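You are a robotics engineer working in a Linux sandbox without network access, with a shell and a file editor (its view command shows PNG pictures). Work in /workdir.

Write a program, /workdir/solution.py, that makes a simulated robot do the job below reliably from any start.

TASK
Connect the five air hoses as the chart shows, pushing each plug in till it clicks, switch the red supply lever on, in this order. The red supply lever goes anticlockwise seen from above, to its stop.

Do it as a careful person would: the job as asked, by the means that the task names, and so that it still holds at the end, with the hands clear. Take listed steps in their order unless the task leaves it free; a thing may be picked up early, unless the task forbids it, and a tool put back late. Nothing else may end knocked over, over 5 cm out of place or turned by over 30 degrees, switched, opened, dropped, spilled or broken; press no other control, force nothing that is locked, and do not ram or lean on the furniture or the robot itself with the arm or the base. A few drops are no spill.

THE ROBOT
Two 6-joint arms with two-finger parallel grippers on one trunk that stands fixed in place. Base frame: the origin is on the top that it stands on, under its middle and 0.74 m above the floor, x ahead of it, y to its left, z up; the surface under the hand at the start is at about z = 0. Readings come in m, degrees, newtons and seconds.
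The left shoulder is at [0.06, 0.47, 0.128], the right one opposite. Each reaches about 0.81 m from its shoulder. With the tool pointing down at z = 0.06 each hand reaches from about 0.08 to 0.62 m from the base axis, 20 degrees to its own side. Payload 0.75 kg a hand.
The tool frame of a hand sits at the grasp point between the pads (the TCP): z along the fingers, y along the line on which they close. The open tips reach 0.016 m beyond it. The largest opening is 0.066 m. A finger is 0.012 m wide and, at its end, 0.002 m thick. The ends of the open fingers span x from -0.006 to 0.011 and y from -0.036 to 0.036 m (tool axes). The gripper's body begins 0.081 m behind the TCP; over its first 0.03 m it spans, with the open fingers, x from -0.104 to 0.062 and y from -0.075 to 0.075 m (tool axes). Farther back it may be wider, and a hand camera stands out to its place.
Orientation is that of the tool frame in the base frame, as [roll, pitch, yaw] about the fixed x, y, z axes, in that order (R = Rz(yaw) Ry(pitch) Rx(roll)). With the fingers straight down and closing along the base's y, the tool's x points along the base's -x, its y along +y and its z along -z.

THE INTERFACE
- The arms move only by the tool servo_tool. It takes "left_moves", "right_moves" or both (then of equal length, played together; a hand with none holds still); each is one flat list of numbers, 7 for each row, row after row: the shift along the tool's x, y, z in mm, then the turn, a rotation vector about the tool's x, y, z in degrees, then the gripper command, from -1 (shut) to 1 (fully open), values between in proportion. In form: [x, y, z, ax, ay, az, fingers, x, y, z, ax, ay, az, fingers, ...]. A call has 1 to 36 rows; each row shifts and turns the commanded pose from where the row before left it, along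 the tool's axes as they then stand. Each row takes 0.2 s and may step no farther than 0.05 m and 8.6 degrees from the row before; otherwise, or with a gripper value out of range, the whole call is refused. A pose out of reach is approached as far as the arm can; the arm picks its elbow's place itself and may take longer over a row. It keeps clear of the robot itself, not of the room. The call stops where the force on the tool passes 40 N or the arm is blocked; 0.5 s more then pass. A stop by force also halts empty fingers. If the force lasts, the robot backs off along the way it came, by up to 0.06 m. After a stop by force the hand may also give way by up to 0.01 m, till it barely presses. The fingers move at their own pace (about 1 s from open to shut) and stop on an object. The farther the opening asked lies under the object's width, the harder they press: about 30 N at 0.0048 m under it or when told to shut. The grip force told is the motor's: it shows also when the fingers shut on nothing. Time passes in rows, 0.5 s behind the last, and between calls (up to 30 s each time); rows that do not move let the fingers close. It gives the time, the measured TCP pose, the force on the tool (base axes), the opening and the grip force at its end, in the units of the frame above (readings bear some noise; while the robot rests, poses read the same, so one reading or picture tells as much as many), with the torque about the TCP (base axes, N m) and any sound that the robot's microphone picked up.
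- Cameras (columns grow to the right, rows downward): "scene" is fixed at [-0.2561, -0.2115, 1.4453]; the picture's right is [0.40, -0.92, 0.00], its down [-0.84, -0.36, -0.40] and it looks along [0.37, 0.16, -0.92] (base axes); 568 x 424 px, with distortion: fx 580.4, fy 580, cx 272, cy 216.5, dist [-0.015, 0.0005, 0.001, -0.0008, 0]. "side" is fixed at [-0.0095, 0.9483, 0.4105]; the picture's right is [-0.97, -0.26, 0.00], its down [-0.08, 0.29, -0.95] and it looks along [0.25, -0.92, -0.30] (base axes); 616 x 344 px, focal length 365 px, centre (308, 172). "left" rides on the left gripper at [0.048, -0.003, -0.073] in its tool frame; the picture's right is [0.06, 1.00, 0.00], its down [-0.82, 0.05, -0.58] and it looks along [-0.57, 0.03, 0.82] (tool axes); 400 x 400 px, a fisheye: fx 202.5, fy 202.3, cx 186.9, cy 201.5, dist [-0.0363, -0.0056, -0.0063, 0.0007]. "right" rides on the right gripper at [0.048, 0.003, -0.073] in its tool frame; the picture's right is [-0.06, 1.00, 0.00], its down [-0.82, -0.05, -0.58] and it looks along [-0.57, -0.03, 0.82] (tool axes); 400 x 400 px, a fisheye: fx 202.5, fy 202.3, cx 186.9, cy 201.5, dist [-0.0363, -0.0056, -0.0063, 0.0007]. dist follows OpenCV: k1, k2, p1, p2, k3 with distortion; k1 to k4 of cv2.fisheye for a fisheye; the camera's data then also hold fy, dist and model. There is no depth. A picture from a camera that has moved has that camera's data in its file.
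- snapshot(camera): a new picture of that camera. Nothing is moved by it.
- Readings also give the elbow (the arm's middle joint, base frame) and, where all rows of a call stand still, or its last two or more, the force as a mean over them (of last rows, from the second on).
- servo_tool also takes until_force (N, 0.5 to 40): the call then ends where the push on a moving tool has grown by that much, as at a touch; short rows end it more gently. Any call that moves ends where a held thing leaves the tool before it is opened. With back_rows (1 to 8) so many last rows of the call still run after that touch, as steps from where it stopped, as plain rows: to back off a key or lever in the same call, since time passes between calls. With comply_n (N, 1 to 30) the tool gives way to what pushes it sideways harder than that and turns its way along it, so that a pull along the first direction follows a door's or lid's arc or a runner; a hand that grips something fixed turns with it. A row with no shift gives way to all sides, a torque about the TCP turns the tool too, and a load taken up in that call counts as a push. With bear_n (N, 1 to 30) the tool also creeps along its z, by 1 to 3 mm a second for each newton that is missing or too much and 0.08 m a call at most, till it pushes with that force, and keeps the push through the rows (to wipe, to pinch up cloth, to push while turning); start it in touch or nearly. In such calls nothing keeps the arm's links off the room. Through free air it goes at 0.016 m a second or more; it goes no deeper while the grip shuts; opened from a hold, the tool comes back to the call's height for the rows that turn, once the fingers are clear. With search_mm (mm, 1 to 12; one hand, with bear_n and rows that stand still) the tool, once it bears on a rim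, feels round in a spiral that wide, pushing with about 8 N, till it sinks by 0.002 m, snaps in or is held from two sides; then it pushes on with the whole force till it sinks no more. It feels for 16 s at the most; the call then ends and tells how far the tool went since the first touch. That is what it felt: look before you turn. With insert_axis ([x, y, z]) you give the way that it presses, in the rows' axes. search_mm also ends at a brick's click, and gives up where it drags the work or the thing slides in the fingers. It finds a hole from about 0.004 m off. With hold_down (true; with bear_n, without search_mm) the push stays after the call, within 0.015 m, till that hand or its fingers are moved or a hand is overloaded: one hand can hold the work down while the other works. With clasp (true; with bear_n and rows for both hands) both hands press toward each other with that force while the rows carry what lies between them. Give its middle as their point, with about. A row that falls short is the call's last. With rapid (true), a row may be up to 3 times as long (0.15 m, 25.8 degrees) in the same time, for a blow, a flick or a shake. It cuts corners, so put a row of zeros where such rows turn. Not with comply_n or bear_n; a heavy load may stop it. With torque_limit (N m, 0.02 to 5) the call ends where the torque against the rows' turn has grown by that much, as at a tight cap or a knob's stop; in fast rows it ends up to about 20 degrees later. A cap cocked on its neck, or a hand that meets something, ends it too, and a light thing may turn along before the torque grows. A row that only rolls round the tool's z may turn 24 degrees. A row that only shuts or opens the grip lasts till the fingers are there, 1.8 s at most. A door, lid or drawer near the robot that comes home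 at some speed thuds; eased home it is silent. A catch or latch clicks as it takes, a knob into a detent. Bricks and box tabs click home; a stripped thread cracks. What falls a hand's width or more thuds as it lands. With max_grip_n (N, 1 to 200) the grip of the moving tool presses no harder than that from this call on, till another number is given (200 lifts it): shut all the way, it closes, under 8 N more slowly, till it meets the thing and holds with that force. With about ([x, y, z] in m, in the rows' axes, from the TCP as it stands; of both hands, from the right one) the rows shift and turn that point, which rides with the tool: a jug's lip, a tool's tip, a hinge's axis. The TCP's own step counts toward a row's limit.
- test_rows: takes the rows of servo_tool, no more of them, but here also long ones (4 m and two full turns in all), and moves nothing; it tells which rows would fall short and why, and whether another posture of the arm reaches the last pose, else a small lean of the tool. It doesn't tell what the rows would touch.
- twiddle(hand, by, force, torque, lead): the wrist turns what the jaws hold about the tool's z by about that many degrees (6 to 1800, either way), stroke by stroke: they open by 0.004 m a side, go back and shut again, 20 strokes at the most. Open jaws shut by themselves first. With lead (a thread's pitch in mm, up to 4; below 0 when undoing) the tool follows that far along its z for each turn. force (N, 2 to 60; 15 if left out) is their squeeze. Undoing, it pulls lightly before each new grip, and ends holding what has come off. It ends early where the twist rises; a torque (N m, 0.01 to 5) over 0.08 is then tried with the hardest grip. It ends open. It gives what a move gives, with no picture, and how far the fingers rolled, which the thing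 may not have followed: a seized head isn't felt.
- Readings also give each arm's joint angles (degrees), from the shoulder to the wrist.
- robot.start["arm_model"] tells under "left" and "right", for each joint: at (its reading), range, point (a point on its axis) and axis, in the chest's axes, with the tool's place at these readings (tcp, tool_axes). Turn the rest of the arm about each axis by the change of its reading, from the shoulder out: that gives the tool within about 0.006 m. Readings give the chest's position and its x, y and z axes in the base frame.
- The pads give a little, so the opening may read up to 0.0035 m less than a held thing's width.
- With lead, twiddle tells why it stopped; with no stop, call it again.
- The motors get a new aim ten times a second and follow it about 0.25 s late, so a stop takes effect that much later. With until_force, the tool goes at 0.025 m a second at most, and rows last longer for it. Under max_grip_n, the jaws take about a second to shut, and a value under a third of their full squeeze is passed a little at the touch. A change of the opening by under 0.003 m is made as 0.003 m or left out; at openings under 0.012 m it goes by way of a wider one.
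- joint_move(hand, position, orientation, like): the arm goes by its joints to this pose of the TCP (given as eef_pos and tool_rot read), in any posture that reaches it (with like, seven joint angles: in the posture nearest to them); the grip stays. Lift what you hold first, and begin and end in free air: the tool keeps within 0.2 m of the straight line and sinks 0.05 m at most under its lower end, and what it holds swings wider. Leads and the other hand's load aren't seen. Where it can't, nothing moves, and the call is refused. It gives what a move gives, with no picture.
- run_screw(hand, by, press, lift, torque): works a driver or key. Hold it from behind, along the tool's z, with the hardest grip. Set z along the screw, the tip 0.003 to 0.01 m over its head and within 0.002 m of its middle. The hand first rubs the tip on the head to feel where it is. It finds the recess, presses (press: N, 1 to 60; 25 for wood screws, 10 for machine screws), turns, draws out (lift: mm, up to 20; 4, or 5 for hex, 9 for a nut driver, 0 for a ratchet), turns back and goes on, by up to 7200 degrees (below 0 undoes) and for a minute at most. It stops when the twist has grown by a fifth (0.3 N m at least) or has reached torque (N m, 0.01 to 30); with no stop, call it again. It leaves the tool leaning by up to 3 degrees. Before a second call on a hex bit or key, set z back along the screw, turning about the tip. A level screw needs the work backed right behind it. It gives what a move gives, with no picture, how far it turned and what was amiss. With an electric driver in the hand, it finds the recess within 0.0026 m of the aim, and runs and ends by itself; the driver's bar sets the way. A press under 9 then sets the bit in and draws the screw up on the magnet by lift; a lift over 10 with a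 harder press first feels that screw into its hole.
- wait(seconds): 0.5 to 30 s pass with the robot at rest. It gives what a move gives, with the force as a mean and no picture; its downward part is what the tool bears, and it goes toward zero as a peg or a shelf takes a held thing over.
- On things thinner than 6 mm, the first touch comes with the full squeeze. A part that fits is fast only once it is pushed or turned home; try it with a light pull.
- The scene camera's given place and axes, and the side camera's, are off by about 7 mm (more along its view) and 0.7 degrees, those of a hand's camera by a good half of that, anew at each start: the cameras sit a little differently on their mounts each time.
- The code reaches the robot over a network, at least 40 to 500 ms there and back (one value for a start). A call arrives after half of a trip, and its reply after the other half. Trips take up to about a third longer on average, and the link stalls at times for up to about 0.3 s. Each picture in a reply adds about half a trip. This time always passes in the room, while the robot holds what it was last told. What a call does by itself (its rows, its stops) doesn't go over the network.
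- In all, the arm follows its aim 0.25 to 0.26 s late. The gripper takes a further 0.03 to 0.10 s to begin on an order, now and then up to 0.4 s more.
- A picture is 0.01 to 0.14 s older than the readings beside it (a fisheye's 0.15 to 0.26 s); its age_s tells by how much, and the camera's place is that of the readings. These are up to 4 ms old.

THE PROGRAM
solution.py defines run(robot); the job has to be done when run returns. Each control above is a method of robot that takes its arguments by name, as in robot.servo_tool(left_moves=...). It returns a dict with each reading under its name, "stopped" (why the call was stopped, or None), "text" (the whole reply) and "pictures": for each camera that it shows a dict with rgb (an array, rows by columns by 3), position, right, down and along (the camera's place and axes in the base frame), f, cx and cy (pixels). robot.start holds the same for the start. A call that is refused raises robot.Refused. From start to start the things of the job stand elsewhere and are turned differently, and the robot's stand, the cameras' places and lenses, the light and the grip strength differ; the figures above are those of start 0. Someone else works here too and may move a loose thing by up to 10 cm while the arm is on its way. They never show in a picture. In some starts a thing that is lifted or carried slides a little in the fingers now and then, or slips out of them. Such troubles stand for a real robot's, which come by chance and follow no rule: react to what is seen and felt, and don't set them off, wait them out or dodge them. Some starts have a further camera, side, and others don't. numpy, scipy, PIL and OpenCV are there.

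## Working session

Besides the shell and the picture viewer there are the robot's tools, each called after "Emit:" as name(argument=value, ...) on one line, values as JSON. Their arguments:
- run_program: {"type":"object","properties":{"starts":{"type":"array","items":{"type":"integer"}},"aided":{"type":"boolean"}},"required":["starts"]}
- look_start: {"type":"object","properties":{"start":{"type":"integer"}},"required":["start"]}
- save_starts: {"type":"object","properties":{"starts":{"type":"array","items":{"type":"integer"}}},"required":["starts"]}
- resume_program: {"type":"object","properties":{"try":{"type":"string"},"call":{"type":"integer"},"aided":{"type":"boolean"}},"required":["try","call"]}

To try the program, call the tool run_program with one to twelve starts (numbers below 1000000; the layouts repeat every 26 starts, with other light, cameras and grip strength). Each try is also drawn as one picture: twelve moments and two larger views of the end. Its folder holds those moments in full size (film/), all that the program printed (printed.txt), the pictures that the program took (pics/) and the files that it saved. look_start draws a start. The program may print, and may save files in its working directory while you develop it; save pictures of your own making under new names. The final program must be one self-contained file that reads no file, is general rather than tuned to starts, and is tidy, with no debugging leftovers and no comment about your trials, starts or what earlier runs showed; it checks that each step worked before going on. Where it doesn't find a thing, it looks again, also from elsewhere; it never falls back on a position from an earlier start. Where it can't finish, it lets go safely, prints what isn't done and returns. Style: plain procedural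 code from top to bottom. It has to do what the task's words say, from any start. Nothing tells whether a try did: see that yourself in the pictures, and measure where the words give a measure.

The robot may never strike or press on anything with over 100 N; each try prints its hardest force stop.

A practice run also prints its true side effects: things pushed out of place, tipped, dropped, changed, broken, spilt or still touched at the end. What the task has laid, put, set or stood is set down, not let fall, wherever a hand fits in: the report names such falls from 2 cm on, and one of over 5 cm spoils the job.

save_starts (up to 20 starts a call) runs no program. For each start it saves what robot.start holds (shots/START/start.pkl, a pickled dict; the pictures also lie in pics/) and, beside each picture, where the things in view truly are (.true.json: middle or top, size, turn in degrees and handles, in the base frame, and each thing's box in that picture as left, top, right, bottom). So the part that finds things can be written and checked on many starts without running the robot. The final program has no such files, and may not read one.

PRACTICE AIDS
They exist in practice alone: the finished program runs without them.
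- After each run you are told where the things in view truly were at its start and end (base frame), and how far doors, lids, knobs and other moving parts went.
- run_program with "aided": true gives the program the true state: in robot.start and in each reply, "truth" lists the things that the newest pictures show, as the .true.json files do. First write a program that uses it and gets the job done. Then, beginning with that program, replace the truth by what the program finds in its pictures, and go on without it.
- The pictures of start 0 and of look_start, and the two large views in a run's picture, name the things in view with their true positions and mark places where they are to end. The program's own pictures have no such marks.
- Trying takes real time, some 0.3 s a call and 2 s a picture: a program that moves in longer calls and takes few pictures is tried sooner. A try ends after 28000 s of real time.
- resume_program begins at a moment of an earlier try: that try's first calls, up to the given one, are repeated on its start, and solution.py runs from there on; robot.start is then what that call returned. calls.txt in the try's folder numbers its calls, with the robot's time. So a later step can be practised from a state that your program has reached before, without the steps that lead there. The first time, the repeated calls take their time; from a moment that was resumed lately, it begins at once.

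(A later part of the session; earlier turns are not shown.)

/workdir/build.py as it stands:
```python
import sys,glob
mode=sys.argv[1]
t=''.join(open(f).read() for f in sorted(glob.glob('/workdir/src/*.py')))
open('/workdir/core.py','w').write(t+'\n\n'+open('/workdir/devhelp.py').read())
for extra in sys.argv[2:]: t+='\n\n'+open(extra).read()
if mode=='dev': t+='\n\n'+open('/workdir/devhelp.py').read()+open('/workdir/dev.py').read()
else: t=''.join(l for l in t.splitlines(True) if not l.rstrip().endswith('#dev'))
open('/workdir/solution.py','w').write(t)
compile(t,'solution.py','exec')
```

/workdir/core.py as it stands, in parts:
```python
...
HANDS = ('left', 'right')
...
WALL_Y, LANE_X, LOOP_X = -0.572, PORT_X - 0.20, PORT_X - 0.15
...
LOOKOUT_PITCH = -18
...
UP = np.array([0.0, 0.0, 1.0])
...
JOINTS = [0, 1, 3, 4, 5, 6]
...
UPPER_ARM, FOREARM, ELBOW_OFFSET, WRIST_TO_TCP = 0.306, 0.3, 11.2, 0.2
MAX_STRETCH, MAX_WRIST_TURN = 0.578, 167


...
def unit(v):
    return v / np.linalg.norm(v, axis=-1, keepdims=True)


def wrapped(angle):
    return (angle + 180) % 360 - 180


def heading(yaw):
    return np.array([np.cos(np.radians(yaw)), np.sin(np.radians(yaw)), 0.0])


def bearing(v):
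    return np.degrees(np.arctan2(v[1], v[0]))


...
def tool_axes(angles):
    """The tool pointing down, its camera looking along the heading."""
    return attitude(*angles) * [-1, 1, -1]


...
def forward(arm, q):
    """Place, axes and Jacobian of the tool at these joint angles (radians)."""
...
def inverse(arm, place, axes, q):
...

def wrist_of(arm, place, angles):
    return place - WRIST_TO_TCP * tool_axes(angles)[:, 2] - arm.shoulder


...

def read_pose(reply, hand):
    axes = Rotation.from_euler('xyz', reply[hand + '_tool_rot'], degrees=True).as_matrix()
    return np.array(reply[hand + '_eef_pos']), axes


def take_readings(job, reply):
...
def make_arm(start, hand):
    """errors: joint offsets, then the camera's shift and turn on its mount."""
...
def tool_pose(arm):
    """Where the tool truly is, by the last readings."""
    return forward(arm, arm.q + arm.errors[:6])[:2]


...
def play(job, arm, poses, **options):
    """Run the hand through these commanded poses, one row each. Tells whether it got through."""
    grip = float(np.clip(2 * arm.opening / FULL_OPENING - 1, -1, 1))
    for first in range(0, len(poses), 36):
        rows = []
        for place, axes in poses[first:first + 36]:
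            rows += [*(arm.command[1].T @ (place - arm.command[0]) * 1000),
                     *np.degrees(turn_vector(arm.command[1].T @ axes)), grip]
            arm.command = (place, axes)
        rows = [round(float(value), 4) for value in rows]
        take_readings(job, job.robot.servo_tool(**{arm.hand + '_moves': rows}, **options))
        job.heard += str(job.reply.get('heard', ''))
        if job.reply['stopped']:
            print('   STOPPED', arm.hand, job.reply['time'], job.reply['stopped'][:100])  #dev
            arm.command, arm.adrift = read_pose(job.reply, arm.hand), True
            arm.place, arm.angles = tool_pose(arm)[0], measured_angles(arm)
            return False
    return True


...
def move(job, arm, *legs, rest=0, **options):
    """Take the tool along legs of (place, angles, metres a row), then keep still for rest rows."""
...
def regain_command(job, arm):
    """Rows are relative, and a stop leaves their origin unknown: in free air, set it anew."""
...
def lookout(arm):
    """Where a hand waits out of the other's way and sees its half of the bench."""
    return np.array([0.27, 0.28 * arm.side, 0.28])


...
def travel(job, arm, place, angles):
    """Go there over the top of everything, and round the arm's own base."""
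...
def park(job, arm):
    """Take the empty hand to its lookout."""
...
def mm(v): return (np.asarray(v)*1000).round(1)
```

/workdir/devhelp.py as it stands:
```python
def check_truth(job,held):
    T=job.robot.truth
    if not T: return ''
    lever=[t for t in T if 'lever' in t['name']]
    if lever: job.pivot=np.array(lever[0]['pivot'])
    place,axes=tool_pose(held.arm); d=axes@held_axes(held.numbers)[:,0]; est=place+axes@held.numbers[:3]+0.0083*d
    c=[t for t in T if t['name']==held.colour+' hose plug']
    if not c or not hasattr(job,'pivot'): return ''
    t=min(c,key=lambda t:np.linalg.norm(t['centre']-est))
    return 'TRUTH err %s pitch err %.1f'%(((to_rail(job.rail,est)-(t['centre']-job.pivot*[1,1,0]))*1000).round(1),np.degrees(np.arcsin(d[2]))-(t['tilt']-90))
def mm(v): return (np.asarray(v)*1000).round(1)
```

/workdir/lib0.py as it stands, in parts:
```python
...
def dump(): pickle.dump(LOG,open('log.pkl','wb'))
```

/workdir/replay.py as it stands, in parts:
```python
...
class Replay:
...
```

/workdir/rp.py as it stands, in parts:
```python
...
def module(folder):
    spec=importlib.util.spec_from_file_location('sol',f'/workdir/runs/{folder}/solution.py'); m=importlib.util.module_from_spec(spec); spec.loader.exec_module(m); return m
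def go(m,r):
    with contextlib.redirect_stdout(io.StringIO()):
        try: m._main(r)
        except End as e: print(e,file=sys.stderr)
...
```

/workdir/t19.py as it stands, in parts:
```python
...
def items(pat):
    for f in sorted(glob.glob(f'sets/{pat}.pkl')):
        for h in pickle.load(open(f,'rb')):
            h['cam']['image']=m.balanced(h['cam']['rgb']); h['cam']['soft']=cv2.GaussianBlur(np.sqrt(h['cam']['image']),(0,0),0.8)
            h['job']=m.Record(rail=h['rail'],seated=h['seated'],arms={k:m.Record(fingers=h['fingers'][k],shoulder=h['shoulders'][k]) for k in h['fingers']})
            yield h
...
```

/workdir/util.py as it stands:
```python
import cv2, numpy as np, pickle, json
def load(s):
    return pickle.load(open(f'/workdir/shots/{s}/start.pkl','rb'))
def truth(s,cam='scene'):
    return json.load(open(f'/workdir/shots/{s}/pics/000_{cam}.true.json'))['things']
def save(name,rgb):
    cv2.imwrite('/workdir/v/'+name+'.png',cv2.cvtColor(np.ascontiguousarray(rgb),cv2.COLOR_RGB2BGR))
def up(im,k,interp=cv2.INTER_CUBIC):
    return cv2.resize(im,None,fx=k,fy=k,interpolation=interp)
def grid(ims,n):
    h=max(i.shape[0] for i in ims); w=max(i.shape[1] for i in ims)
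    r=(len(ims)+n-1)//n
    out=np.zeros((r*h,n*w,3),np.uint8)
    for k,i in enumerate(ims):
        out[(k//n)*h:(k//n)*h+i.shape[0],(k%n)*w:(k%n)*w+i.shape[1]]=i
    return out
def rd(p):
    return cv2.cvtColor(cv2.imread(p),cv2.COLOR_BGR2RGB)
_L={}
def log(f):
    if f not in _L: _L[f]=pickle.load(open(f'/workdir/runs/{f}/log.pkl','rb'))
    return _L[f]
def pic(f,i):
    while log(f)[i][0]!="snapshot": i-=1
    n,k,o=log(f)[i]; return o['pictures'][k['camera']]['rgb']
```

```bash
cd /workdir && nproc && cat > t26.py <<'E'
from util import *
import sys
from core import *
R=Rotation
np.set_printoptions(precision=2,suppress=True,linewidth=200)
def table(f):
    L=log(f); arms={h:make_arm(L[0][2],h) for h in HANDS}; out=[]
    cmd={h:[np.array(L[0][2][h+'_eef_pos']),R.from_euler('xyz',L[0][2][h+'_tool_rot'],degrees=True)] for h in HANDS}
    prev=L[0][2]; good={h:True for h in HANDS}
    for i,(n,k,o) in enumerate(L):
        for h in cmd:
            if n=='joint_move' and k['hand']==h: cmd[h]=[np.array(k['position']),R.from_euler('xyz',k['orientation'],degrees=True)]; good[h]=True
            if h+'_moves' in k:
                rows=np.reshape(k.get(h+'_moves',[]),(-1,7)); P=[tuple(cmd[h])]
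                for r in rows: cmd[h]=[cmd[h][0]+cmd[h][1].apply(r[:3]/1000),cmd[h][1]*R.from_rotvec(r[3:6],degrees=True)]; P.append(tuple(cmd[h]))
                if o['stopped'] or 'out of reach' in o['text']: good[h]=False
                if good[h]:
                    q=inverse(arms[h],*read_pose(o,h),np.radians(o[h+'_joint angles'])[JOINTS])
                    q0=inverse(arms[h],*read_pose(prev,h),np.radians(prev[h+'_joint angles'])[JOINTS])
                    Q=[q]
                    for p in P[::-1][:9]: Q.append(inverse(arms[h],p[0],p[1].as_matrix(),Q[-1]))
                    out.append(Record(i=i,h=h,q=np.degrees(q),q0=np.degrees(q0),Q=np.degrees(Q[1:][::-1]),rows=rows,o=o,pos=np.array(o[h+'_eef_pos']),w=o[h+'_gripper_width']))
        if 'left_eef_pos' in o: prev=o
    return out
if __name__=='__main__':
    T=table(sys.argv[1]); a,b=map(int,sys.argv[2:4])
    for t in T:
        if a<=t.i<=b: print(t.i,t.h[0],len(t.rows),'e',t.Q[-1]-t.q,'dq',t.q-t.q0,'last leg',t.Q[-1]-t.Q[max(len(t.Q)-6,0)])
E
python3 t26.py 012_start12 568 590
```

```text
2
568 r 14 e [ 0.15 -0.56 -0.43 -0.87 -0.09  0.11] dq [  2.37  17.04 -26.76  -5.22   5.91 -14.26] last leg [-4.84  2.72 -3.97 -1.8  -1.2  -9.12]
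569 r 6 e [ 0.19 -0.67 -0.09 -0.63 -0.4   0.12] dq [-5.26  1.66 -2.56 -0.06 -0.45 -5.3 ] last leg [-3.03  0.95 -1.6   0.16 -0.19 -3.16]
570 r 7 e [ 0.15 -0.78 -0.18 -0.58 -0.32 -0.02] dq [ 0.22  0.25 -1.01  0.08  0.89  0.01] last leg [-3.02  0.95 -1.6   0.16 -0.19 -3.14]
572 r 6 e [-0.01 -0.58 -0.5  -0.33  0.07 -0.23] dq [-1.93  0.36 -0.96  1.36 -0.42 -4.07] last leg [-2.97  1.12 -1.89  0.22  0.01 -3.15]
573 r 7 e [-0.06 -0.71 -0.44 -0.34  0.22 -0.3 ] dq [-0.03  0.1  -0.32  0.04  0.11 -0.09] last leg [-2.96  1.13 -1.91  0.22  0.02 -3.15]
574 r 7 e [-0.08 -0.9  -0.6  -0.35  0.26 -0.29] dq [-0.05  0.01  0.28  0.02 -0.   -0.1 ] last leg [-2.97  1.14 -1.91  0.22  0.02 -3.15]
575 r 7 e [-0.04 -0.92 -0.69 -0.29  0.18 -0.31] dq [-0.07  0.   -0.33 -0.    0.5  -0.13] last leg [-2.96  1.15 -1.92  0.22  0.02 -3.15]
576 r 7 e [-0.05 -0.79 -0.95 -0.27  0.31 -0.37] dq [ 0.07 -0.04 -0.06  0.01  0.11  0.04] last leg [-2.96  1.15 -1.92  0.22  0.03 -3.14]
577 r 7 e [-0.02 -0.77 -0.73 -0.32  0.17 -0.27] dq [-0.03  0.09 -0.49  0.06  0.28 -0.14] last leg [-2.95  1.15 -1.93  0.22  0.03 -3.14]
578 r 5 e [-0.99 -0.5  -0.88 -0.65  0.08 -0.56] dq [-0.38  0.38 -0.94  0.44  0.22 -1.16] last leg [-1.35  0.64 -1.09  0.11  0.14 -1.45]
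579 r 3 e [-2.01 -0.76 -0.53 -1.23 -0.01  0.14] dq [-0.01  0.01 -0.02  0.01 -0.03 -0.21] last leg [-1.02 -0.24  0.32 -0.57 -0.12  0.5 ]
580 r 4 e [-3.46 -0.8  -0.56 -1.87 -0.1   0.23] dq [-0.04  0.02 -0.03  0.11  0.02 -0.09] last leg [-1.49 -0.02 -0.06 -0.54 -0.07  0.  ]
581 r 10 e [ 0.26 -1.13 -0.1  -0.6   0.08 -0.01] dq [ 0.04 -0.01  0.29 -0.26 -0.12  1.09] last leg [ 1.41 -0.07  0.19  0.39  0.05  0.31]
582 r 7 e [-0.06 -1.14 -0.89 -0.42 -0.09 -0.37] dq [ 2.09 -0.73  2.24 -0.35 -0.09  2.3 ] last leg [-3.    1.01 -1.68  0.19 -0.08 -3.15]
583 r 7 e [-0.03 -0.98 -0.93 -0.39  0.31 -0.35] dq [-0.07 -0.   -0.86  0.06  0.32 -0.28] last leg [-2.99  1.02 -1.71  0.19 -0.07 -3.13]
585 r 6 e [ 0.07 -0.52 -0.95 -0.55  0.21 -0.14] dq [-1.71  0.35 -0.79  0.03 -0.36 -1.87] last leg [-2.95  1.15 -1.94  0.23  0.03 -3.13]
586 r 7 e [ 0.09 -0.54 -0.72 -0.52  0.23 -0.07] dq [ 0.01  0.07  0.39 -0.11 -0.66  0.15] last leg [-2.95  1.14 -1.92  0.23  0.02 -3.14]
587 r 7 e [ 0.02 -0.77 -0.82 -0.52  0.12 -0.19] dq [ 0.11  0.11  0.6  -0.05 -0.25  0.27] last leg [-2.96  1.13 -1.91  0.23  0.01 -3.15]
588 r 7 e [ 0.   -0.7  -0.64 -0.51  0.31 -0.08] dq [-0.04 -0.04 -0.61  0.04  0.19 -0.29] last leg [-2.95  1.14 -1.92  0.23  0.02 -3.14]
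589 r 7 e [ 0.14 -0.91 -0.98 -0.55  0.23 -0.12] dq [-0.17  0.01  0.89  0.   -0.26  0.11] last leg [-2.96  1.14 -1.91  0.23  0.01 -3.15]
590 r 7 e [ 0.15 -0.71 -0.91 -0.39  0.69 -0.15] dq [ 0.11 -0.01 -0.98 -0.08  0.25 -0.07] last leg [-2.95  1.14 -1.92  0.22  0.02 -3.14]
```

```bash
cd /workdir && cat > exp.py <<'E'
def run(robot):
    job = Record(robot=robot, arms={hand: make_arm(robot.start, hand) for hand in HANDS}, heard='')
    take_readings(job, robot.start)
    for arm in job.arms.values(): move(job, arm, (lookout(arm), (0, 0, LOOKOUT_PITCH), 0.045))
    for hand, y in (('right', -0.02), ('left', 0.27)):
        arm = job.arms[hand]; park(job, arm); regain_command(job, arm)
        P = np.array([0.28, y, 0.065]); ang = (0, 0, 10); X, Y = np.eye(3)[:2]
        travel(job, arm, P - 0.06 * X, ang)
        def rep(tag):
            qc = inverse(arm, *arm.command, arm.q)
            print(tag, mm(tool_pose(arm)[0] - arm.place), np.degrees(qc - arm.q).round(2))
        for step, back in ((0.009, 0.025), (0.004, 0.025), (0.002, 0.025), (0.004, 0.05)):
            for _ in range(3):
                move(job, arm, (P - back * X, ang, 0.02), rest=1); move(job, arm, (P, ang, step), rest=1); rep('run %.0f %.0f' % (step * 1000, back * 1000))
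            move(job, arm, (P, ang, step), rest=10); rep('  wait')
            for k in range(1, 5):
                move(job, arm, (P + 0.002 * k * X, ang, 0.002)); rep('  step')
        for j in (0, 1, 2, 4):
            q0 = inverse(arm, *arm.command, arm.q); r0 = arm.q.copy(); out = []
            for d in list(range(1, 6)) + list(range(4, -8, -1)) + list(range(-6, 3)):
                q = q0.copy(); q[j] += np.radians(d * 0.2)
                play(job, arm, [forward(arm, q)[:2]]); out.append('%.1f:%.2f' % (np.degrees(q - r0)[j], np.degrees(arm.q - r0)[j]))
            print('joint', j, ' '.join(out))
        park(job, arm)
    print('done')
E
python3 build.py dev exp.py
```

```text
(no output)
```

Emit:
run_program(starts=[12])

```text
start 12: the program ran to its end; ended at 367 s after 306 calls; force stops 8, the hardest at 40 N; side effects: none; picture: runs/014_start12/film.png
truly, at the start (base frame, m): green air hose middle [0.218, 0.233, 0.003]; green hose plug middle [0.235, 0.415, 0.008], turned 90.0 degrees; green hose plug middle [0.201, 0.051, 0.008], turned 32.0 degrees; blue air hose middle [0.184, -0.305, 0.003]; blue hose plug middle [0.185, -0.122, 0.008], turned 67.0 degrees; blue hose plug middle [0.183, -0.488, 0.008], turned 37.0 degrees; yellow air hose middle [0.2, 0.346, 0.003]; yellow hose plug middle [0.236, 0.525, 0.008], turned 35.0 degrees; yellow hose plug middle [0.163, 0.166, 0.008], turned 49.0 degrees; red air hose middle [0.041, 0.133, 0.003]; red hose plug middle [0.011, 0.313, 0.008], turned 69.0 degrees; red hose plug middle [0.07, -0.048, 0.008], turned 54.0 degrees; black air hose middle [0.125, -0.172, 0.003]; black hose plug middle [0.126, 0.011, 0.008], turned 95.0 degrees; black hose plug middle [0.124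, -0.355, 0.008], turned 37.0 degrees; red supply lever middle [0.319, 0.155, 0.09], turned to 0.0 degrees (shut 0.0, open 90.0)
truly, at the end (base frame, m): green air hose middle [0.218, 0.233, 0.003]; green hose plug middle [0.235, 0.415, 0.008], turned 90.0 degrees; green hose plug middle [0.201, 0.051, 0.008], turned 32.0 degrees; blue air hose middle [0.184, -0.305, 0.003]; blue hose plug middle [0.185, -0.122, 0.008], turned 67.0 degrees; blue hose plug middle [0.183, -0.488, 0.008], turned 37.0 degrees; yellow air hose middle [0.2, 0.346, 0.003]; yellow hose plug middle [0.236, 0.525, 0.008], turned 35.0 degrees; yellow hose plug middle [0.163, 0.166, 0.008], turned 49.0 degrees; red air hose middle [0.041, 0.133, 0.003]; red hose plug middle [0.011, 0.313, 0.008], turned 69.0 degrees; red hose plug middle [0.07, -0.048, 0.008], turned 54.0 degrees; black air hose middle [0.125, -0.172, 0.003]; black hose plug middle [0.126, 0.011, 0.008], turned 95.0 degrees; black hose plug middle [0.124, -0.355, 0.008], turned 37.0 degrees; red supply lever middle [0.319, 0.155, 0.09], turned to 0.0 degrees (shut 0.0, open 90.0)
truly, parts that move: red supply lever turns from 0 (shut) to 90 (open) degrees: 0 at the start, 0 to 0 on the way, 0 at the end
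seated 0 notseated 0 stops 8 | done | cpu 1 wall 347 calls 307
```

```bash
cd /workdir && sed 's/  */ /g' runs/014_start12/dev.txt
```

```text
run 9 25 [-17.1 -0.3 -6.1] [-1.71 -0.03 -1.09 -0.33 -0.51 0.54]
run 9 25 [-16.9 -0.6 -6.4] [-1.67 -0.14 -0.96 -0.37 -0.72 0.8 ]
run 9 25 [-17.6 -1.4 -8.8] [-1.7 -0.21 -1.32 -0.41 -0.44 0.62]
 wait [-17.6 -1.3 -8.8] [-1.71 -0.27 -1.21 -0.37 -0.57 0.7 ]
 step [-19.4 -1.2 -8.7] [-1.87 -0.15 -1.38 -0.46 -0.55 0.77]
 step [-21.1 -0.7 -8.6] [-2.07 -0.22 -1.24 -0.49 -0.83 0.89]
 step [-22.9 -0.6 -8.5] [-2.26 -0.2 -1.25 -0.51 -1.04 1.11]
 step [-24.8 -0.5 -8.4] [-2.44 -0.12 -1.36 -0.56 -1.12 1.24]
run 4 25 [-17.6 -1.3 -9.3] [-1.69 -0.4 -1.08 -0.44 -0.71 0.65]
run 4 25 [-17.4 -1.1 -8.6] [-1.69 -0.26 -1.19 -0.41 -0.52 0.65]
run 4 25 [-17.7 -1.6 -9.7] [-1.7 -0.23 -1.47 -0.39 -0.28 0.59]
 wait [-17.6 -1.5 -9.7] [-1.71 -0.3 -1.34 -0.36 -0.41 0.68]
 step [-19.4 -1.1 -9.4] [-1.87 -0.35 -1.17 -0.49 -0.76 0.88]
 step [-21.3 -1.1 -9.4] [-2.08 -0.2 -1.43 -0.48 -0.67 0.76]
 step [-23.1 -0.9 -9.4] [-2.23 -0.23 -1.37 -0.6 -0.93 1.05]
 step [-24.9 -0.7 -9.3] [-2.41 -0.16 -1.45 -0.65 -1.01 1.29]
run 2 25 [-17.8 -1.1 -9.8] [-1.74 -0.51 -0.99 -0.4 -0.77 0.68]
run 2 25 [-17.3 -1.1 -7.3] [-1.71 -0.15 -1.12 -0.32 -0.67 0.61]
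run 2 25 [-17.2 -1.1 -8. ] [-1.66 -0.22 -1.13 -0.42 -0.59 0.79]
 wait [-17.2 -1. -8. ] [-1.64 -0.31 -0.97 -0.49 -0.78 0.94]
 step [-19.1 -0.8 -7.8] [-1.85 -0.32 -0.91 -0.51 -1.05 0.96]
 step [-21. -0.8 -7.8] [-2.06 -0.16 -1.17 -0.5 -0.97 0.83]
 step [-22.7 -0.6 -7.7] [-2.2 -0.18 -1.1 -0.62 -1.22 1.24]
 step [-24.6 -0.3 -7.4] [-2.43 -0.1 -1.18 -0.57 -1.31 1.29]
run 4 50 [-11. -2.6 -4.5] [-1.02 0.02 -0.87 -0.18 -0.75 -0.87]
run 4 50 [-16.9 1.4 -5. ] [-1.76 -0.26 -0.47 -0.36 -0.89 0.66]
run 4 50 [-14.1 -2.3 -5.2] [-1.33 -0.1 -0.79 -0.31 -1.11 0.85]
 wait [-14. -2.2 -5.1] [-1.32 -0.09 -0.78 -0.32 -1.09 1.06]
 step [-15.8 -2.1 -5.1] [-1.5 -0.05 -0.84 -0.37 -1.22 1.01]
 step [-17.6 -2. -5. ] [-1.67 0.03 -0.95 -0.43 -1.28 1.25]
 step [-19.4 -1.9 -4.7] [-1.84 0.11 -1.02 -0.48 -1.4 1.4 ]
 step [-21.2 -1.6 -4.6] [-2.01 0.06 -0.9 -0.6 -1.71 1.59]
joint 0 -1.8:-0.00 -1.6:-0.00 -1.4:-0.00 -1.2:0.01 -1.0:0.01 -1.2:-0.00 -1.4:0.01 -1.6:-0.02 -1.8:-0.02 -2.0:-0.02 -2.2:-0.02 -2.4:-0.02 -2.6:-0.06 -2.8:-0.07 -3.0:-0.10 -3.2:-0.10 -3.4:-0.16 -3.2:-0.16 -3.0:-0.16 -2.8:-0.16 -2.6:-0.14 -2.4:-0.14 -2.2:-0.14 -2.0:-0.14 -1.8:-0.14 -1.6:-0.10
joint 1 0.2:-0.00 0.4:-0.00 0.6:-0.00 0.8:-0.00 1.0:0.02 0.8:0.08 0.6:0.08 0.4:0.08 0.2:0.08 -0.0:0.08 -0.2:0.08 -0.4:0.08 -0.6:0.06 -0.8:0.06 -1.0:0.06 -1.2:0.06 -1.4:0.06 -1.2:0.04 -1.0:0.02 -0.8:-0.04 -0.6:-0.04 -0.4:-0.04 -0.2:-0.04 -0.0:-0.03 0.2:-0.01 0.4:-0.01
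 STOPPED right 146.5 stopped in row 1 (right hand): the force on the tool passed its limit at 40 N (the readings are from
joint 2 -0.5:-0.00 -0.3:-0.00 -0.1:-0.00 0.1:0.16 0.3:0.15 0.1:0.27 -0.1:0.10 -0.3:0.11 -0.5:0.03 -0.7:0.03 -0.9:0.08 -1.1:-0.10 -1.3:-0.13 -1.5:-0.32 -1.7:-0.34 -1.9:-0.34 -2.1:-0.53 -1.9:-0.55 -1.7:-0.45 -1.5:-0.45 -1.3:-0.34 -1.1:-0.34 -0.9:-0.05 -0.7:0.06 -0.5:0.06 -0.3:0.09
joint 4 -1.4:-0.07 -1.2:-0.08 -1.0:-0.10 -0.8:-0.11 -0.6:0.05 -0.8:0.05 -1.0:0.04 -1.2:-0.02 -1.4:0.06 -1.6:0.02 -1.8:-0.11 -2.0:-0.11 -2.2:-0.22 -2.4:-0.22 -2.6:-0.22 -2.8:-0.32 -3.0:-0.32 -2.8:-0.46 -2.6:-0.46 -2.4:-0.46 -2.2:-0.46 -2.0:-0.46 -1.8:-0.46 -1.6:-0.31 -1.4:-0.33 -1.2:-0.33
run 9 25 [-14.8 3.9 -4.7] [-1.31 0.57 -1.5 -0.83 -1.2 -2.74]
run 9 25 [-14.7 4.5 -4. ] [-1.25 0.69 -1.47 -0.8 -1.4 -2.48]
run 9 25 [-14.4 4.5 -3.2] [-1.27 0.78 -1.39 -0.69 -1.54 -2.74]
 wait [-14.3 4.5 -3.2] [-1.2 0.73 -1.32 -0.8 -1.62 -2.7 ]
 step [-16.2 4.5 -3.3] [-1.45 0.9 -1.52 -0.85 -1.7 -3.12]
 step [-18. 4.5 -3.3] [-1.68 1.06 -1.69 -0.89 -1.82 -3.61]
 STOPPED left 201.4 stopped in row 2 (left hand): the force on the tool passed its limit at 40 N (the readings are from 
 step [0. 0. 0.] [0. 0. 0. 0. 0. 0.]
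 STOPPED left 204.5 stopped in row 12 (left hand): the force on the tool passed its limit at 40 N (the readings are from
 step [0. 0. 0.] [0. 0. 0. 0. 0. 0.]
run 4 25 [-14.8 1.7 -2.2] [-1.49 1. -1.42 -1.02 -1.03 -2.43]
run 4 25 [-14.7 2.1 -2.2] [-1.47 1. -1.41 -0.95 -1.11 -2.46]
run 4 25 [-15. 1.2 -1.8] [-1.63 1.06 -1.4 -0.94 -1.03 -2.32]
 wait [-14.9 1.2 -1.8] [-1.56 1.01 -1.33 -1.05 -1.11 -2.28]
 step [-16.8 1.2 -1.8] [-1.8 1.2 -1.53 -1.11 -1.2 -2.58]
 step [-18.5 1.2 -1.8] [-1.96 1.23 -1.54 -1.29 -1.55 -3.01]
 step [-20.4 1.1 -1.7] [-2.22 1.42 -1.71 -1.34 -1.68 -3.43]
 STOPPED left 222.3 stopped in row 2 (left hand): the force on the tool passed its limit at 40 N (the readings are from 
 step [0. 0. 0.] [0. 0. 0. 0. 0. 0.]
run 2 25 [-14.9 1.1 -2.1] [-1.46 0.9 -1.26 -1.28 -1.16 -1.93]
run 2 25 [-14.7 1.5 -1.8] [-1.31 0.85 -1.11 -1.43 -1.45 -1.77]
run 2 25 [-14.9 0.4 -0.9] [-1.55 0.97 -1.05 -1.31 -1.43 -1.87]
 wait [-14.8 0.4 -0.9] [-1.53 0.86 -0.93 -1.34 -1.6 -1.93]
 step [-16.6 0.3 -1. ] [-1.77 0.93 -1. -1.42 -1.84 -2.31]
 step [-18.4 0.3 -1. ] [-1.94 1.07 -1.14 -1.58 -2.01 -2.58]
 STOPPED left 242.9 stopped in row 2 (left hand): the force on the tool passed its limit at 40 N (the readings are from 
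 step [0. 0. 0.] [0. 0. 0. 0. 0. 0.]
 STOPPED left 246.2 stopped in row 11 (left hand): the force on the tool passed its limit at 40 N (the readings are from
 step [0. 0. 0.] [0. 0. 0. 0. 0. 0.]
run 4 50 [-14.7 0.4 -2.3] [-1.64 0.74 -1.14 -1.06 -1.18 -2.35]
run 4 50 [-14.6 0.9 -1.9] [-1.55 0.75 -1.05 -1.1 -1.43 -2.43]
run 4 50 [-14.9 0.3 -2.5] [-1.69 0.63 -1.05 -1.07 -1.32 -2.6 ]
 wait [-14.7 0.3 -2.5] [-1.62 0.55 -0.96 -1.16 -1.43 -2.77]
 step [-16.5 0.3 -2.5] [-1.85 0.72 -1.14 -1.21 -1.53 -3.16]
 step [-18.4 0.3 -2.5] [-1.99 0.92 -1.34 -1.45 -1.61 -3.34]
 STOPPED left 267.0 stopped in row 2 (left hand): the force on the tool passed its limit at 40 N (the readings are from 
 step [0. 0. 0.] [0. 0. 0. 0. 0. 0.]
 STOPPED left 270.6 stopped in row 12 (left hand): the force on the tool passed its limit at 40 N (the readings are from
 step [0. 0. 0.] [0. 0. 0. 0. 0. 0.]
joint 0 0.2:-0.00 0.4:0.24 0.6:0.46 0.8:0.61 1.0:0.93 0.8:0.92 0.6:0.75 0.4:0.73 0.2:0.48 0.0:0.48 -0.2:0.32 -0.4:0.29 -0.6:0.29 -0.8:0.17 -1.0:-0.06 -1.2:-0.32 -1.4:-0.41 -1.2:-0.44 -1.0:-0.40 -0.8:-0.30 -0.6:-0.28 -0.4:-0.32 -0.2:-0.27 0.0:-0.26 0.2:-0.13 0.4:0.20
joint 1 0.2:0.00 0.4:0.00 0.6:0.25 0.8:0.45 1.0:0.82 0.8:0.78 0.6:0.78 0.4:0.76 0.2:0.77 -0.0:0.63 -0.2:0.64 -0.4:0.12 -0.6:0.12 -0.8:0.03 -1.0:-0.18 -1.2:-0.83 -1.4:-0.81 -1.2:-0.84 -1.0:-0.85 -0.8:-0.89 -0.6:-0.89 -0.4:-0.88 -0.2:-0.43 -0.0:-0.36 0.2:-0.10 0.4:0.09
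joint 2 0.2:0.03 0.4:0.15 0.6:0.30 0.8:0.47 1.0:0.77 0.8:0.81 0.6:0.73 0.4:0.69 0.2:0.44 -0.0:0.29 -0.2:0.00 -0.4:-0.18 -0.6:-0.21 -0.8:-0.37 -1.0:-0.50 -1.2:-0.64 -1.4:-0.73 -1.2:-0.73 -1.0:-0.71 -0.8:-0.73 -0.6:-0.70 -0.4:-0.53 -0.2:-0.51 -0.0:-0.24 0.2:0.08 0.4:0.13
joint 4 0.4:0.23 0.6:0.20 0.8:0.38 1.0:0.71 1.2:1.12 1.0:1.12 0.8:1.08 0.6:1.05 0.4:1.06 0.2:0.31 0.0:0.28 -0.2:0.04 -0.4:-0.09 -0.6:-0.09 -0.8:-0.59 -1.0:-0.65 -1.2:-0.90 -1.0:-0.90 -0.8:-0.90 -0.6:-0.82 -0.4:-0.85 -0.2:-0.37 0.0:-0.22 0.2:-0.07 0.4:0.01 0.6:0.10
done
```

```bash
cd /workdir && sed -i 's/P = np.array(\[0.28, y, 0.065\])/P = np.array([0.31, y, 0.075])/; s/for j in (0, 1, 2, 4):/for j in (0, 1, 2, 4) if hand == "right" else ():/' exp.py && python3 build.py dev exp.py
```

```text
(no output)
```

Emit:
run_program(starts=[0])

```text
start 0: the program ran to its end; ended at 250 s after 202 calls; force stops 0; side effects: none; picture: runs/015_start0/film.png
truly, at the start (base frame, m): green air hose middle [0.302, 0.149, 0.003]; green hose plug middle [0.281, 0.33, 0.008], turned 100.0 degrees; green hose plug middle [0.316, -0.033, 0.008], turned -90.0 degrees; blue air hose middle [0.259, -0.111, 0.007]; blue hose plug middle [0.277, 0.071, 0.008], turned 177.0 degrees; blue hose plug middle [0.215, -0.289, 0.008], turned -14.0 degrees; yellow air hose middle [0.125, 0.202, 0.003]; yellow hose plug middle [0.167, 0.38, 0.008], turned 33.0 degrees; yellow hose plug middle [0.083, 0.023, 0.008], turned 47.0 degrees; red air hose middle [0.266, 0.301, 0.003]; red hose plug middle [0.271, 0.484, 0.008], turned 57.0 degrees; red hose plug middle [0.261, 0.119, 0.008], turned 42.0 degrees; black air hose middle [0.265, -0.135, 0.003]; black hose plug middle [0.25, 0.046,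 0.008], turned 128.0 degrees; black hose plug middle [0.284, -0.315, 0.008], turned 79.0 degrees; red supply lever middle [0.419, 0.155, 0.09], turned to 0.0 degrees (shut 0.0, open 90.0)
truly, at the end (base frame, m): green air hose middle [0.302, 0.149, 0.003]; green hose plug middle [0.281, 0.33, 0.008], turned 100.0 degrees; green hose plug middle [0.316, -0.033, 0.008], turned -90.0 degrees; blue air hose middle [0.259, -0.111, 0.007]; blue hose plug middle [0.277, 0.071, 0.008], turned 177.0 degrees; blue hose plug middle [0.215, -0.289, 0.008], turned -14.0 degrees; yellow air hose middle [0.125, 0.202, 0.003]; yellow hose plug middle [0.167, 0.38, 0.008], turned 33.0 degrees; yellow hose plug middle [0.083, 0.023, 0.008], turned 47.0 degrees; red air hose middle [0.266, 0.301, 0.003]; red hose plug middle [0.271, 0.484, 0.008], turned 57.0 degrees; red hose plug middle [0.261, 0.119, 0.008], turned 42.0 degrees; black air hose middle [0.265, -0.135, 0.003]; black hose plug middle [0.25, 0.046, 0.008], turned 128.0 degrees; black hose plug middle [0.284, -0.315, 0.008], turned 79.0 degrees; red supply lever middle [0.419, 0.155, 0.09], turned to 0.0 degrees (shut 0.0, open 90.0)
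truly, parts that move: red supply lever turns from 0 (shut) to 90 (open) degrees: 0 at the start, 0 to 0 on the way, 0 at the end
seated 0 notseated 0 stops 0 | done | cpu 1 wall 228 calls 203
```

```bash
cd /workdir && sed 's/  */ /g' runs/015_start0/dev.txt
```

```text
run 9 25 [-2.4 -2.9 -7.4] [-0.15 -0.48 -0.61 0.12 -0.09 -0.15]
run 9 25 [-2.2 -3.5 -7.4] [-0.1 -0.38 -0.77 0.12 -0.02 -0.12]
run 9 25 [-2.8 -3.7 -6.9] [-0.15 -0.27 -0.87 0.12 -0.04 -0.17]
 wait [-2.6 -3.4 -6.7] [-0.14 -0.33 -0.73 0.12 -0.12 -0.15]
 step [-2.7 -3.4 -7.5] [-0.15 -0.35 -0.84 0.12 0.03 -0.08]
 step [-3.7 -3.5 -7.1] [-0.25 -0.22 -0.99 0.13 0.03 -0.18]
 step [-3.1 -3. -7.8] [-0.23 -0.46 -0.7 0.18 -0.1 -0.17]
 step [-2.6 -2.9 -7.9] [-0.17 -0.46 -0.72 0.14 0.02 -0.09]
run 4 25 [-2.9 -2.6 -6.9] [-0.21 -0.45 -0.56 0.11 -0.16 -0.1 ]
run 4 25 [-3.1 -3.1 -7.1] [-0.21 -0.35 -0.77 0.12 -0.05 -0.12]
run 4 25 [-3.5 -3. -7. ] [-0.27 -0.39 -0.67 0.16 -0.21 -0.19]
 wait [-3.3 -2.4 -6.4] [-0.26 -0.42 -0.51 0.11 -0.25 -0.14]
 step [-3. -2.2 -7.3] [-0.24 -0.53 -0.49 0.12 -0.15 -0.14]
 step [-3.7 -2.6 -6.7] [-0.29 -0.36 -0.67 0.13 -0.16 -0.19]
 step [-2.5 -3.3 -6.4] [-0.14 -0.31 -0.68 0.12 -0.16 -0.03]
 step [-2.8 -3.2 -7.5] [-0.15 -0.46 -0.64 0.08 -0.19 -0.05]
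run 2 25 [-2.7 -2.5 -6. ] [-0.2 -0.43 -0.41 0.1 -0.33 -0.06]
run 2 25 [-3.6 -2.7 -5.6] [-0.28 -0.29 -0.57 0.11 -0.32 -0.15]
run 2 25 [-3.2 -3.1 -5.2] [-0.22 -0.23 -0.6 0.1 -0.34 -0.08]
 wait [-3. -2.8 -5. ] [-0.21 -0.29 -0.45 0.1 -0.42 -0.06]
 step [-3. -2.6 -5.8] [-0.22 -0.37 -0.47 0.11 -0.33 -0.09]
 step [-3. -2.7 -5.6] [-0.22 -0.34 -0.49 0.11 -0.34 -0.08]
 step [-2.5 -2.1 -5.3] [-0.2 -0.47 -0.19 0.1 -0.5 -0.03]
 step [-2.5 -3.4 -6.6] [-0.11 -0.4 -0.57 0.07 -0.32 0.02]
run 4 50 [-2.5 -3.6 -5.6] [-0.12 -0.22 -0.69 0.1 -0.24 0. ]
run 4 50 [-1.5 -3.2 -6.1] [-0.04 -0.42 -0.44 0.1 -0.29 -0.01]
run 4 50 [-2.3 -3.4 -6.3] [-0.11 -0.32 -0.66 0.11 -0.17 0. ]
 wait [-2. -3. -6.2] [-0.1 -0.41 -0.48 0.1 -0.26 0.03]
 step [-1.7 -3. -6.4] [-0.07 -0.45 -0.46 0.1 -0.24 0.06]
 step [-1.8 -2.8 -7. ] [-0.09 -0.51 -0.47 0.11 -0.17 0.02]
 step [-2.4 -3. -7.1] [-0.14 -0.42 -0.64 0.12 -0.1 -0.05]
 step [-2.2 -2.6 -6.9] [-0.14 -0.5 -0.46 0.12 -0.2 -0.03]
joint 0 0.1:-0.02 0.3:-0.03 0.5:0.08 0.7:0.30 0.9:0.51 0.7:0.51 0.5:0.51 0.3:0.30 0.1:0.14 -0.1:-0.11 -0.3:-0.30 -0.5:-0.58 -0.7:-0.59 -0.9:-0.78 -1.1:-1.10 -1.3:-1.32 -1.5:-1.49 -1.3:-1.54 -1.1:-1.53 -0.9:-1.35 -0.7:-1.21 -0.5:-0.77 -0.3:-0.66 -0.1:-0.57 0.1:-0.32 0.3:-0.02
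joint 1 -0.6:-0.02 -0.4:-0.02 -0.2:0.26 0.0:0.25 0.2:0.30 0.0:0.30 -0.2:0.33 -0.4:0.38 -0.6:0.41 -0.8:0.40 -1.0:0.41 -1.2:0.38 -1.4:0.31 -1.6:0.29 -1.8:0.31 -2.0:0.32 -2.2:-0.13 -2.0:-0.16 -1.8:-0.17 -1.6:-0.17 -1.4:-0.23 -1.2:-0.29 -1.0:-0.28 -0.8:-0.24 -0.6:-0.26 -0.4:-0.11
joint 2 0.2:-0.01 0.4:0.22 0.6:0.40 0.8:0.68 1.0:0.96 0.8:1.01 0.6:0.81 0.4:0.81 0.2:0.52 0.0:0.20 -0.2:-0.00 -0.4:-0.08 -0.6:-0.44 -0.8:-0.82 -1.0:-0.89 -1.2:-0.97 -1.4:-1.12 -1.2:-1.07 -1.0:-1.01 -0.8:-1.06 -0.6:-0.88 -0.4:-0.84 -0.2:-0.53 0.0:-0.35 0.2:0.20 0.4:0.14
joint 4 -0.1:-0.03 0.1:0.29 0.3:0.33 0.5:0.72 0.7:0.76 0.5:0.75 0.3:0.72 0.1:0.43 -0.1:0.41 -0.3:0.35 -0.5:0.09 -0.7:-0.11 -0.9:-0.42 -1.1:-0.64 -1.3:-0.64 -1.5:-1.07 -1.7:-1.08 -1.5:-1.08 -1.3:-1.11 -1.1:-0.76 -0.9:-0.81 -0.7:-0.78 -0.5:-0.36 -0.3:-0.36 -0.1:-0.09 0.1:-0.11
run 9 25 [-3.5 3.3 -3.6] [-0.01 -0.11 -0.6 0.01 -0.28 -0. ]
run 9 25 [-4. 3. -3.9] [-0.13 -0.19 -0.56 0.02 -0.39 -0.12]
run 9 25 [-4.1 3. -4.5] [-0.14 -0.25 -0.63 0.04 -0.27 -0.16]
 wait [-3.7 2.6 -4.2] [-0.14 -0.23 -0.59 0.04 -0.18 -0.16]
 step [-4. 2.9 -4.3] [-0.14 -0.17 -0.69 0.05 -0.15 -0.16]
 step [-4. 3.4 -4.1] [-0.06 -0.09 -0.74 0.04 -0.17 -0.08]
 step [-3.7 3. -4.2] [-0.09 -0.19 -0.64 0.06 -0.18 -0.22]
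 step [-4. 3.2 -4.3] [-0.09 -0.13 -0.73 0.06 -0.14 -0.12]
run 4 25 [-4.5 2.5 -3. ] [-0.26 0.07 -0.68 0.04 -0.26 -0.25]
run 4 25 [-4.8 2.9 -3.5] [-0.2 0.06 -0.78 -0.05 -0.22 -0.14]
run 4 25 [-3.9 2.6 -2.5] [-0.16 0.06 -0.56 0.01 -0.36 -0.13]
 wait [-3.6 2.3 -2.3] [-0.12 0.05 -0.5 -0.09 -0.33 -0.01]
 step [-4.2 2.9 -2.8] [-0.16 0.1 -0.68 0.03 -0.29 -0.14]
 step [-4.4 2.6 -3. ] [-0.23 -0.01 -0.58 0.03 -0.42 -0.21]
 step [-4.7 2.9 -3.5] [-0.18 0.05 -0.76 -0.03 -0.24 -0.24]
 step [-4.4 3.4 -3.3] [-0.12 0.05 -0.71 0.05 -0.35 -0.22]
run 2 25 [-3.6 2.9 -2.1] [-0.03 0.15 -0.57 -0.1 -0.35 0.08]
run 2 25 [-3.5 2.8 -2.9] [-0.09 -0.09 -0.46 -0. -0.44 -0.05]
run 2 25 [-3.8 2.4 -1.5] [-0.18 0.22 -0.52 0. -0.41 -0.11]
 wait [-3.4 2.2 -1.2] [-0.15 0.17 -0.41 -0.01 -0.48 -0.07]
 step [-3.7 3.1 -2. ] [-0.02 0.11 -0.5 -0.11 -0.53 0.11]
 step [-4. 3.1 -2.7] [-0.11 0.03 -0.55 0.02 -0.48 -0.19]
 step [-4. 2.7 -1.8] [-0.16 0.16 -0.52 0.02 -0.52 -0.22]
 step [-3.6 2.4 -2.1] [-0.15 0.04 -0.45 0.03 -0.47 -0.22]
run 4 50 [-3.9 2.9 -2. ] [-0.13 0.07 -0.45 -0.02 -0.62 -0.05]
run 4 50 [-3.3 2.7 -2.9] [-0.07 -0.13 -0.42 -0. -0.44 -0.03]
run 4 50 [-3.1 2.4 -2.7] [-0.09 -0.16 -0.33 -0.01 -0.5 -0.04]
 wait [-2.7 2.1 -2.5] [-0.08 -0.15 -0.32 -0. -0.39 -0.03]
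 step [-3.2 2.7 -3.2] [-0.06 -0.17 -0.44 0.01 -0.38 -0.03]
 step [-3.4 2.8 -3.5] [-0.03 -0.21 -0.44 -0.06 -0.41 -0.06]
 step [-2.9 3.3 -3.5] [ 0.1 -0.22 -0.44 -0.08 -0.4 0.08]
 step [-3. 2.5 -3.2] [-0.06 -0.22 -0.38 0.03 -0.4 -0.04]
done
```

```bash
cd /workdir && cat t16.py rp.py replay.py | cut -c1-220
```

```text
from util import *; from core import *
import time
np.set_printoptions(precision=1,suppress=True,linewidth=200)
H=pickle.load(open('held.pkl','rb'))
for k,h in enumerate(H):
    arm=h['arm']; h['cam']['soft']=cv2.GaussianBlur(np.sqrt(h['cam']['image']),(0,0),0.8)
    if k%2==0: held=Record(arm=arm,colour=h['colour'],numbers=np.r_[h['before'],0])
    t=time.process_time(); ok=see_held_plug(arm,h['cam'],held); t=time.process_time()-t; n=held.numbers
    place,axes=tool_pose(arm); d=axes@held_axes(n)[:,0]; est=place+axes@n[:3]+0.0083*d
    T=min((t for t in h['truth'] if t['name']==h['colour']+' hose plug'),key=lambda t:np.linalg.norm(t['centre']-est))
    dp=np.degrees(np.arcsin(d[2]))-(T['tilt']-90)
    print(h['colour'][:5].ljust(5),ok,held.note,n[:3]*1000,n[3:],'zerr %.1f dp %.1f tipz %.1f'%((est-T['centre'])[2]*1000,dp,(est-T['centre'])[2]*1000+20*np.radians(dp)),'%.2fs'%t)
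# replay a run with its own solution.py, with hooks
import sys, io, contextlib, importlib.util
from util import *; from replay import *
def module(folder):
    spec=importlib.util.spec_from_file_location('sol',f'/workdir/runs/{folder}/solution.py'); m=importlib.util.module_from_spec(spec); spec.loader.exec_module(m); return m
def go(m,r):
    with contextlib.redirect_stdout(io.StringIO()):
        try: m._main(r)
        except End as e: print(e,file=sys.stderr)
def stops(folder):
    L=pickle.load(open(f'/workdir/runs/{folder}/log.pkl','rb'))
    for i,(n,k,o) in enumerate(L):
        if o.get('stopped') or o.get('heard'):
            h='left' if 'left_moves' in k else 'right'
            print(i,h,o['time'],o[h+'_eef_pos'],o[h+'_tool_rot'],o.get('heard'),str(o['stopped'])[:110])
import pickle, numpy as np
class End(Exception): pass
class Replay:
    class Refused(Exception): pass
    def __init__(s, folder, stop=None, loose=False):
        s.log = pickle.load(open(f'/workdir/runs/{folder}/log.pkl','rb')); s.start = s.log[0][2]; s.i = 0; s.stop = stop or len(s.log); s.truth = s.start.get('truth'); s.loose=loose; s.last=s.start
    def __getattr__(s, name):
        def call(**k):
            s.i += 1
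            if s.i >= s.stop: raise End('end of log')
            n, kk, out = s.log[s.i]
            if n != name:
                if s.loose and name!='snapshot': s.i-=1; return s.last
                if s.loose:
                    while s.log[s.i][0]!='snapshot': s.i+=1
                    n,kk,out=s.log[s.i]
                else: raise End(f'call {s.i}: {name} but log has {n}')
            if n!='snapshot': s.last=out
            if out.get('truth'): s.truth = out['truth']
            return out
        return call
```

```bash
cd /workdir && cat > harvest.py <<'E'
# python3 harvest.py folder -> sets/held_<folder>.pkl
from rp import *
import copy
f=sys.argv[1]; m=module(f); r=Replay(f); H=[]; orig=m.see_held_plug
def hook(arm,cam,held,*a,**k):
    c={k:v for k,v in cam.items() if k not in('soft','image','free','things')}
    a2=copy.copy(arm); a2.fingers=None
    H.append(dict(f=f,i=r.i,arm=a2,cam=c,before=held.numbers.copy(),colour=held.colour,truth=r.truth,first=not hasattr(held,'note')))
    return orig(arm,cam,held,*a,**k)
m.see_held_plug=hook
go(m,r); pickle.dump(H,open(f'sets/held_{f}.pkl','wb')); print(f,len(H))
E
(for s in 0 3; do python3 harvest.py 012_start$s; done > h1.txt 2>&1 &) ; (for s in 5 12; do python3 harvest.py 012_start$s; done > h2.txt 2>&1 &) ; tail -1 runs/012_start*/printed.txt | cut -c1-300
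```

```text
tail: option used in invalid context -- 1
```

```bash
cd /workdir && python3 - <<'E'
import re
def sub(f,a,b):
    t=open(f).read(); assert t.count(a)==1,(f,a,t.count(a)); open(f,'w').write(t.replace(a,b))
def between(f,a,b,new):
    t=open(f).read(); i=t.index(a); j=t.index(b,i) if b else len(t); open(f,'w').write(t[:i]+new+t[j:])
h='src/10_head.py'
sub(h,'MAX_STRETCH, MAX_WRIST_TURN = 0.578, 167\n','''MAX_STRETCH, MAX_WRIST_TURN, MAX_WRIST_BEND = 0.578, 169, 121
HAND_CORE = np.array([[0, -0.04, -0.085], [0, 0.04, -0.085], [0.01, 0, -0.116], [0, 0, -0.017]])
BASE_CLEARANCE = 0.152
''')
between(h,'def wrist_of','def read_pose','''def elbow_rise(wrist):
    """How far the line from the shoulder to the elbow tilts from upright toward the wrist, in radians."""
    stretch = np.linalg.norm(wrist)
    folded = (UPPER_ARM ** 2 + stretch ** 2 - FOREARM ** 2) / (2 * UPPER_ARM * stretch)
    return np.arccos(wrist[2] / stretch) - np.arccos(min(folded, 1.0))


def cramped(arm, place, axes):
    """Whether the hand would come too near the arm's base, or the folded arm lean back against the wall."""
    wrist = place - WRIST_TO_TCP * axes[:, 2] - arm.shoulder
    outward, core = heading(bearing(wrist)), place + HAND_CORE @ axes.T - arm.shoulder
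    upper_arm = (UPPER_ARM * np.sin(elbow_rise(wrist) - np.radians(ELBOW_OFFSET)) - 0.02) * outward[1]
    return (min(np.hypot(*wrist[:2]) + 0.015, np.hypot(core[:, 0], core[:, 1]).min()) < BASE_CLEARANCE
            or arm.shoulder[1] + upper_arm - 0.025 * abs(outward[0]) < WALL_Y)


def reach_left(arm, place, angles):
    """How much farther the arm could stretch at this pose; below zero where it cannot get there."""
    axes = tool_axes(angles)
    wrist = place - WRIST_TO_TCP * axes[:, 2] - arm.shoulder
    azimuth, rise = bearing(wrist), elbow_rise(wrist)
    forearm = unit(wrist - UPPER_ARM * (np.sin(rise) * heading(azimuth) + np.cos(rise) * UP)) @ axes
    roll = angles[0] - azimuth + wrapped(bearing(forearm * [-1, -1, 1]) - angles[0] + azimuth)
    if (abs(roll) > MAX_WRIST_TURN or np.degrees(np.arccos(forearm[2])) > MAX_WRIST_BEND or abs(azimuth) > 140
            or cramped(arm, place, axes)):
        return -1.0
    return MAX_STRETCH - np.linalg.norm(wrist)


def within_reach(arm, place, angles):
    """The place, shifted toward the shoulder or away from it as far as the arm needs."""
    axes = tool_axes(angles)
    wrist = place - WRIST_TO_TCP * axes[:, 2] - arm.shoulder
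    outward = heading(bearing(wrist))
    place = place + min(np.sqrt((MAX_STRETCH - 0.005) ** 2 - wrist[2] ** 2) - np.hypot(*wrist[:2]), 0) * outward
    shifted = (place + shift * outward for shift in np.arange(0, 0.25, 0.005))
    return next((at for at in shifted if not cramped(arm, at, axes)), place)


''')
sub(h,'''        if job.reply['stopped']:
            print('   STOPPED', arm.hand, job.reply['time'], job.reply['stopped'][:100])  #dev
''','''        if job.reply['stopped'] or 'out of reach' in job.reply['text']:
            print('   STOPPED', arm.hand, job.reply['time'], (job.reply['stopped'] or 'short ' + job.reply['text'].split('can: ')[1])[:100])  #dev
''')
E
python3 build.py dev; python3 - <<'E'
from core import *
from util import *
import re
s=load(0); arm=make_arm(s,'left'); q0=np.radians(s['left_joint angles'])[JOINTS]
rng=np.random.default_rng(0)
for _ in range(8):
    az,rel,lean,pitch,r=rng.uniform([-90,-170,-24,-18,.2],[20,170,24,20,.5]); qq=q0.copy()
    for t in np.linspace(0.05,1,20):
        P=np.r_[(arm.shoulder+(0.35+(r-.35)*t)*heading(az))[:2],0.2+(0.016-.2)*t]; A=((az+rel)*t,lean*t,pitch*t); qq=inverse(arm,P,tool_axes(A),qq)
    axes=tool_axes(A); wrist=P-WRIST_TO_TCP*axes[:,2]-arm.shoulder; azimuth, rise = bearing(wrist), elbow_rise(wrist)
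    forearm = unit(wrist - UPPER_ARM * (np.sin(rise) * heading(azimuth) + np.cos(rise) * UP)) @ axes
    print(np.degrees(qq[4:]).round(1), np.degrees(np.arccos(forearm[2])).round(1), bearing(forearm*[-1,-1,1]).round(1))
E
cat h1.txt h2.txt
```

```text
[ 93.8 -75.2] 93.8 -75.2
[71.  44.1] 70.9 44.2
[  32.1 -197. ] 32.2 163.1
[ 46.3 113. ] 46.3 113.1
[  50.9 -142. ] 51.0 -142.0
[ 73.3 149.8] 73.4 149.8
[ 58.6 -59.7] 58.6 -59.7
[30.8 40.6] 30.7 40.7
012_start0 51
012_start5 29
```

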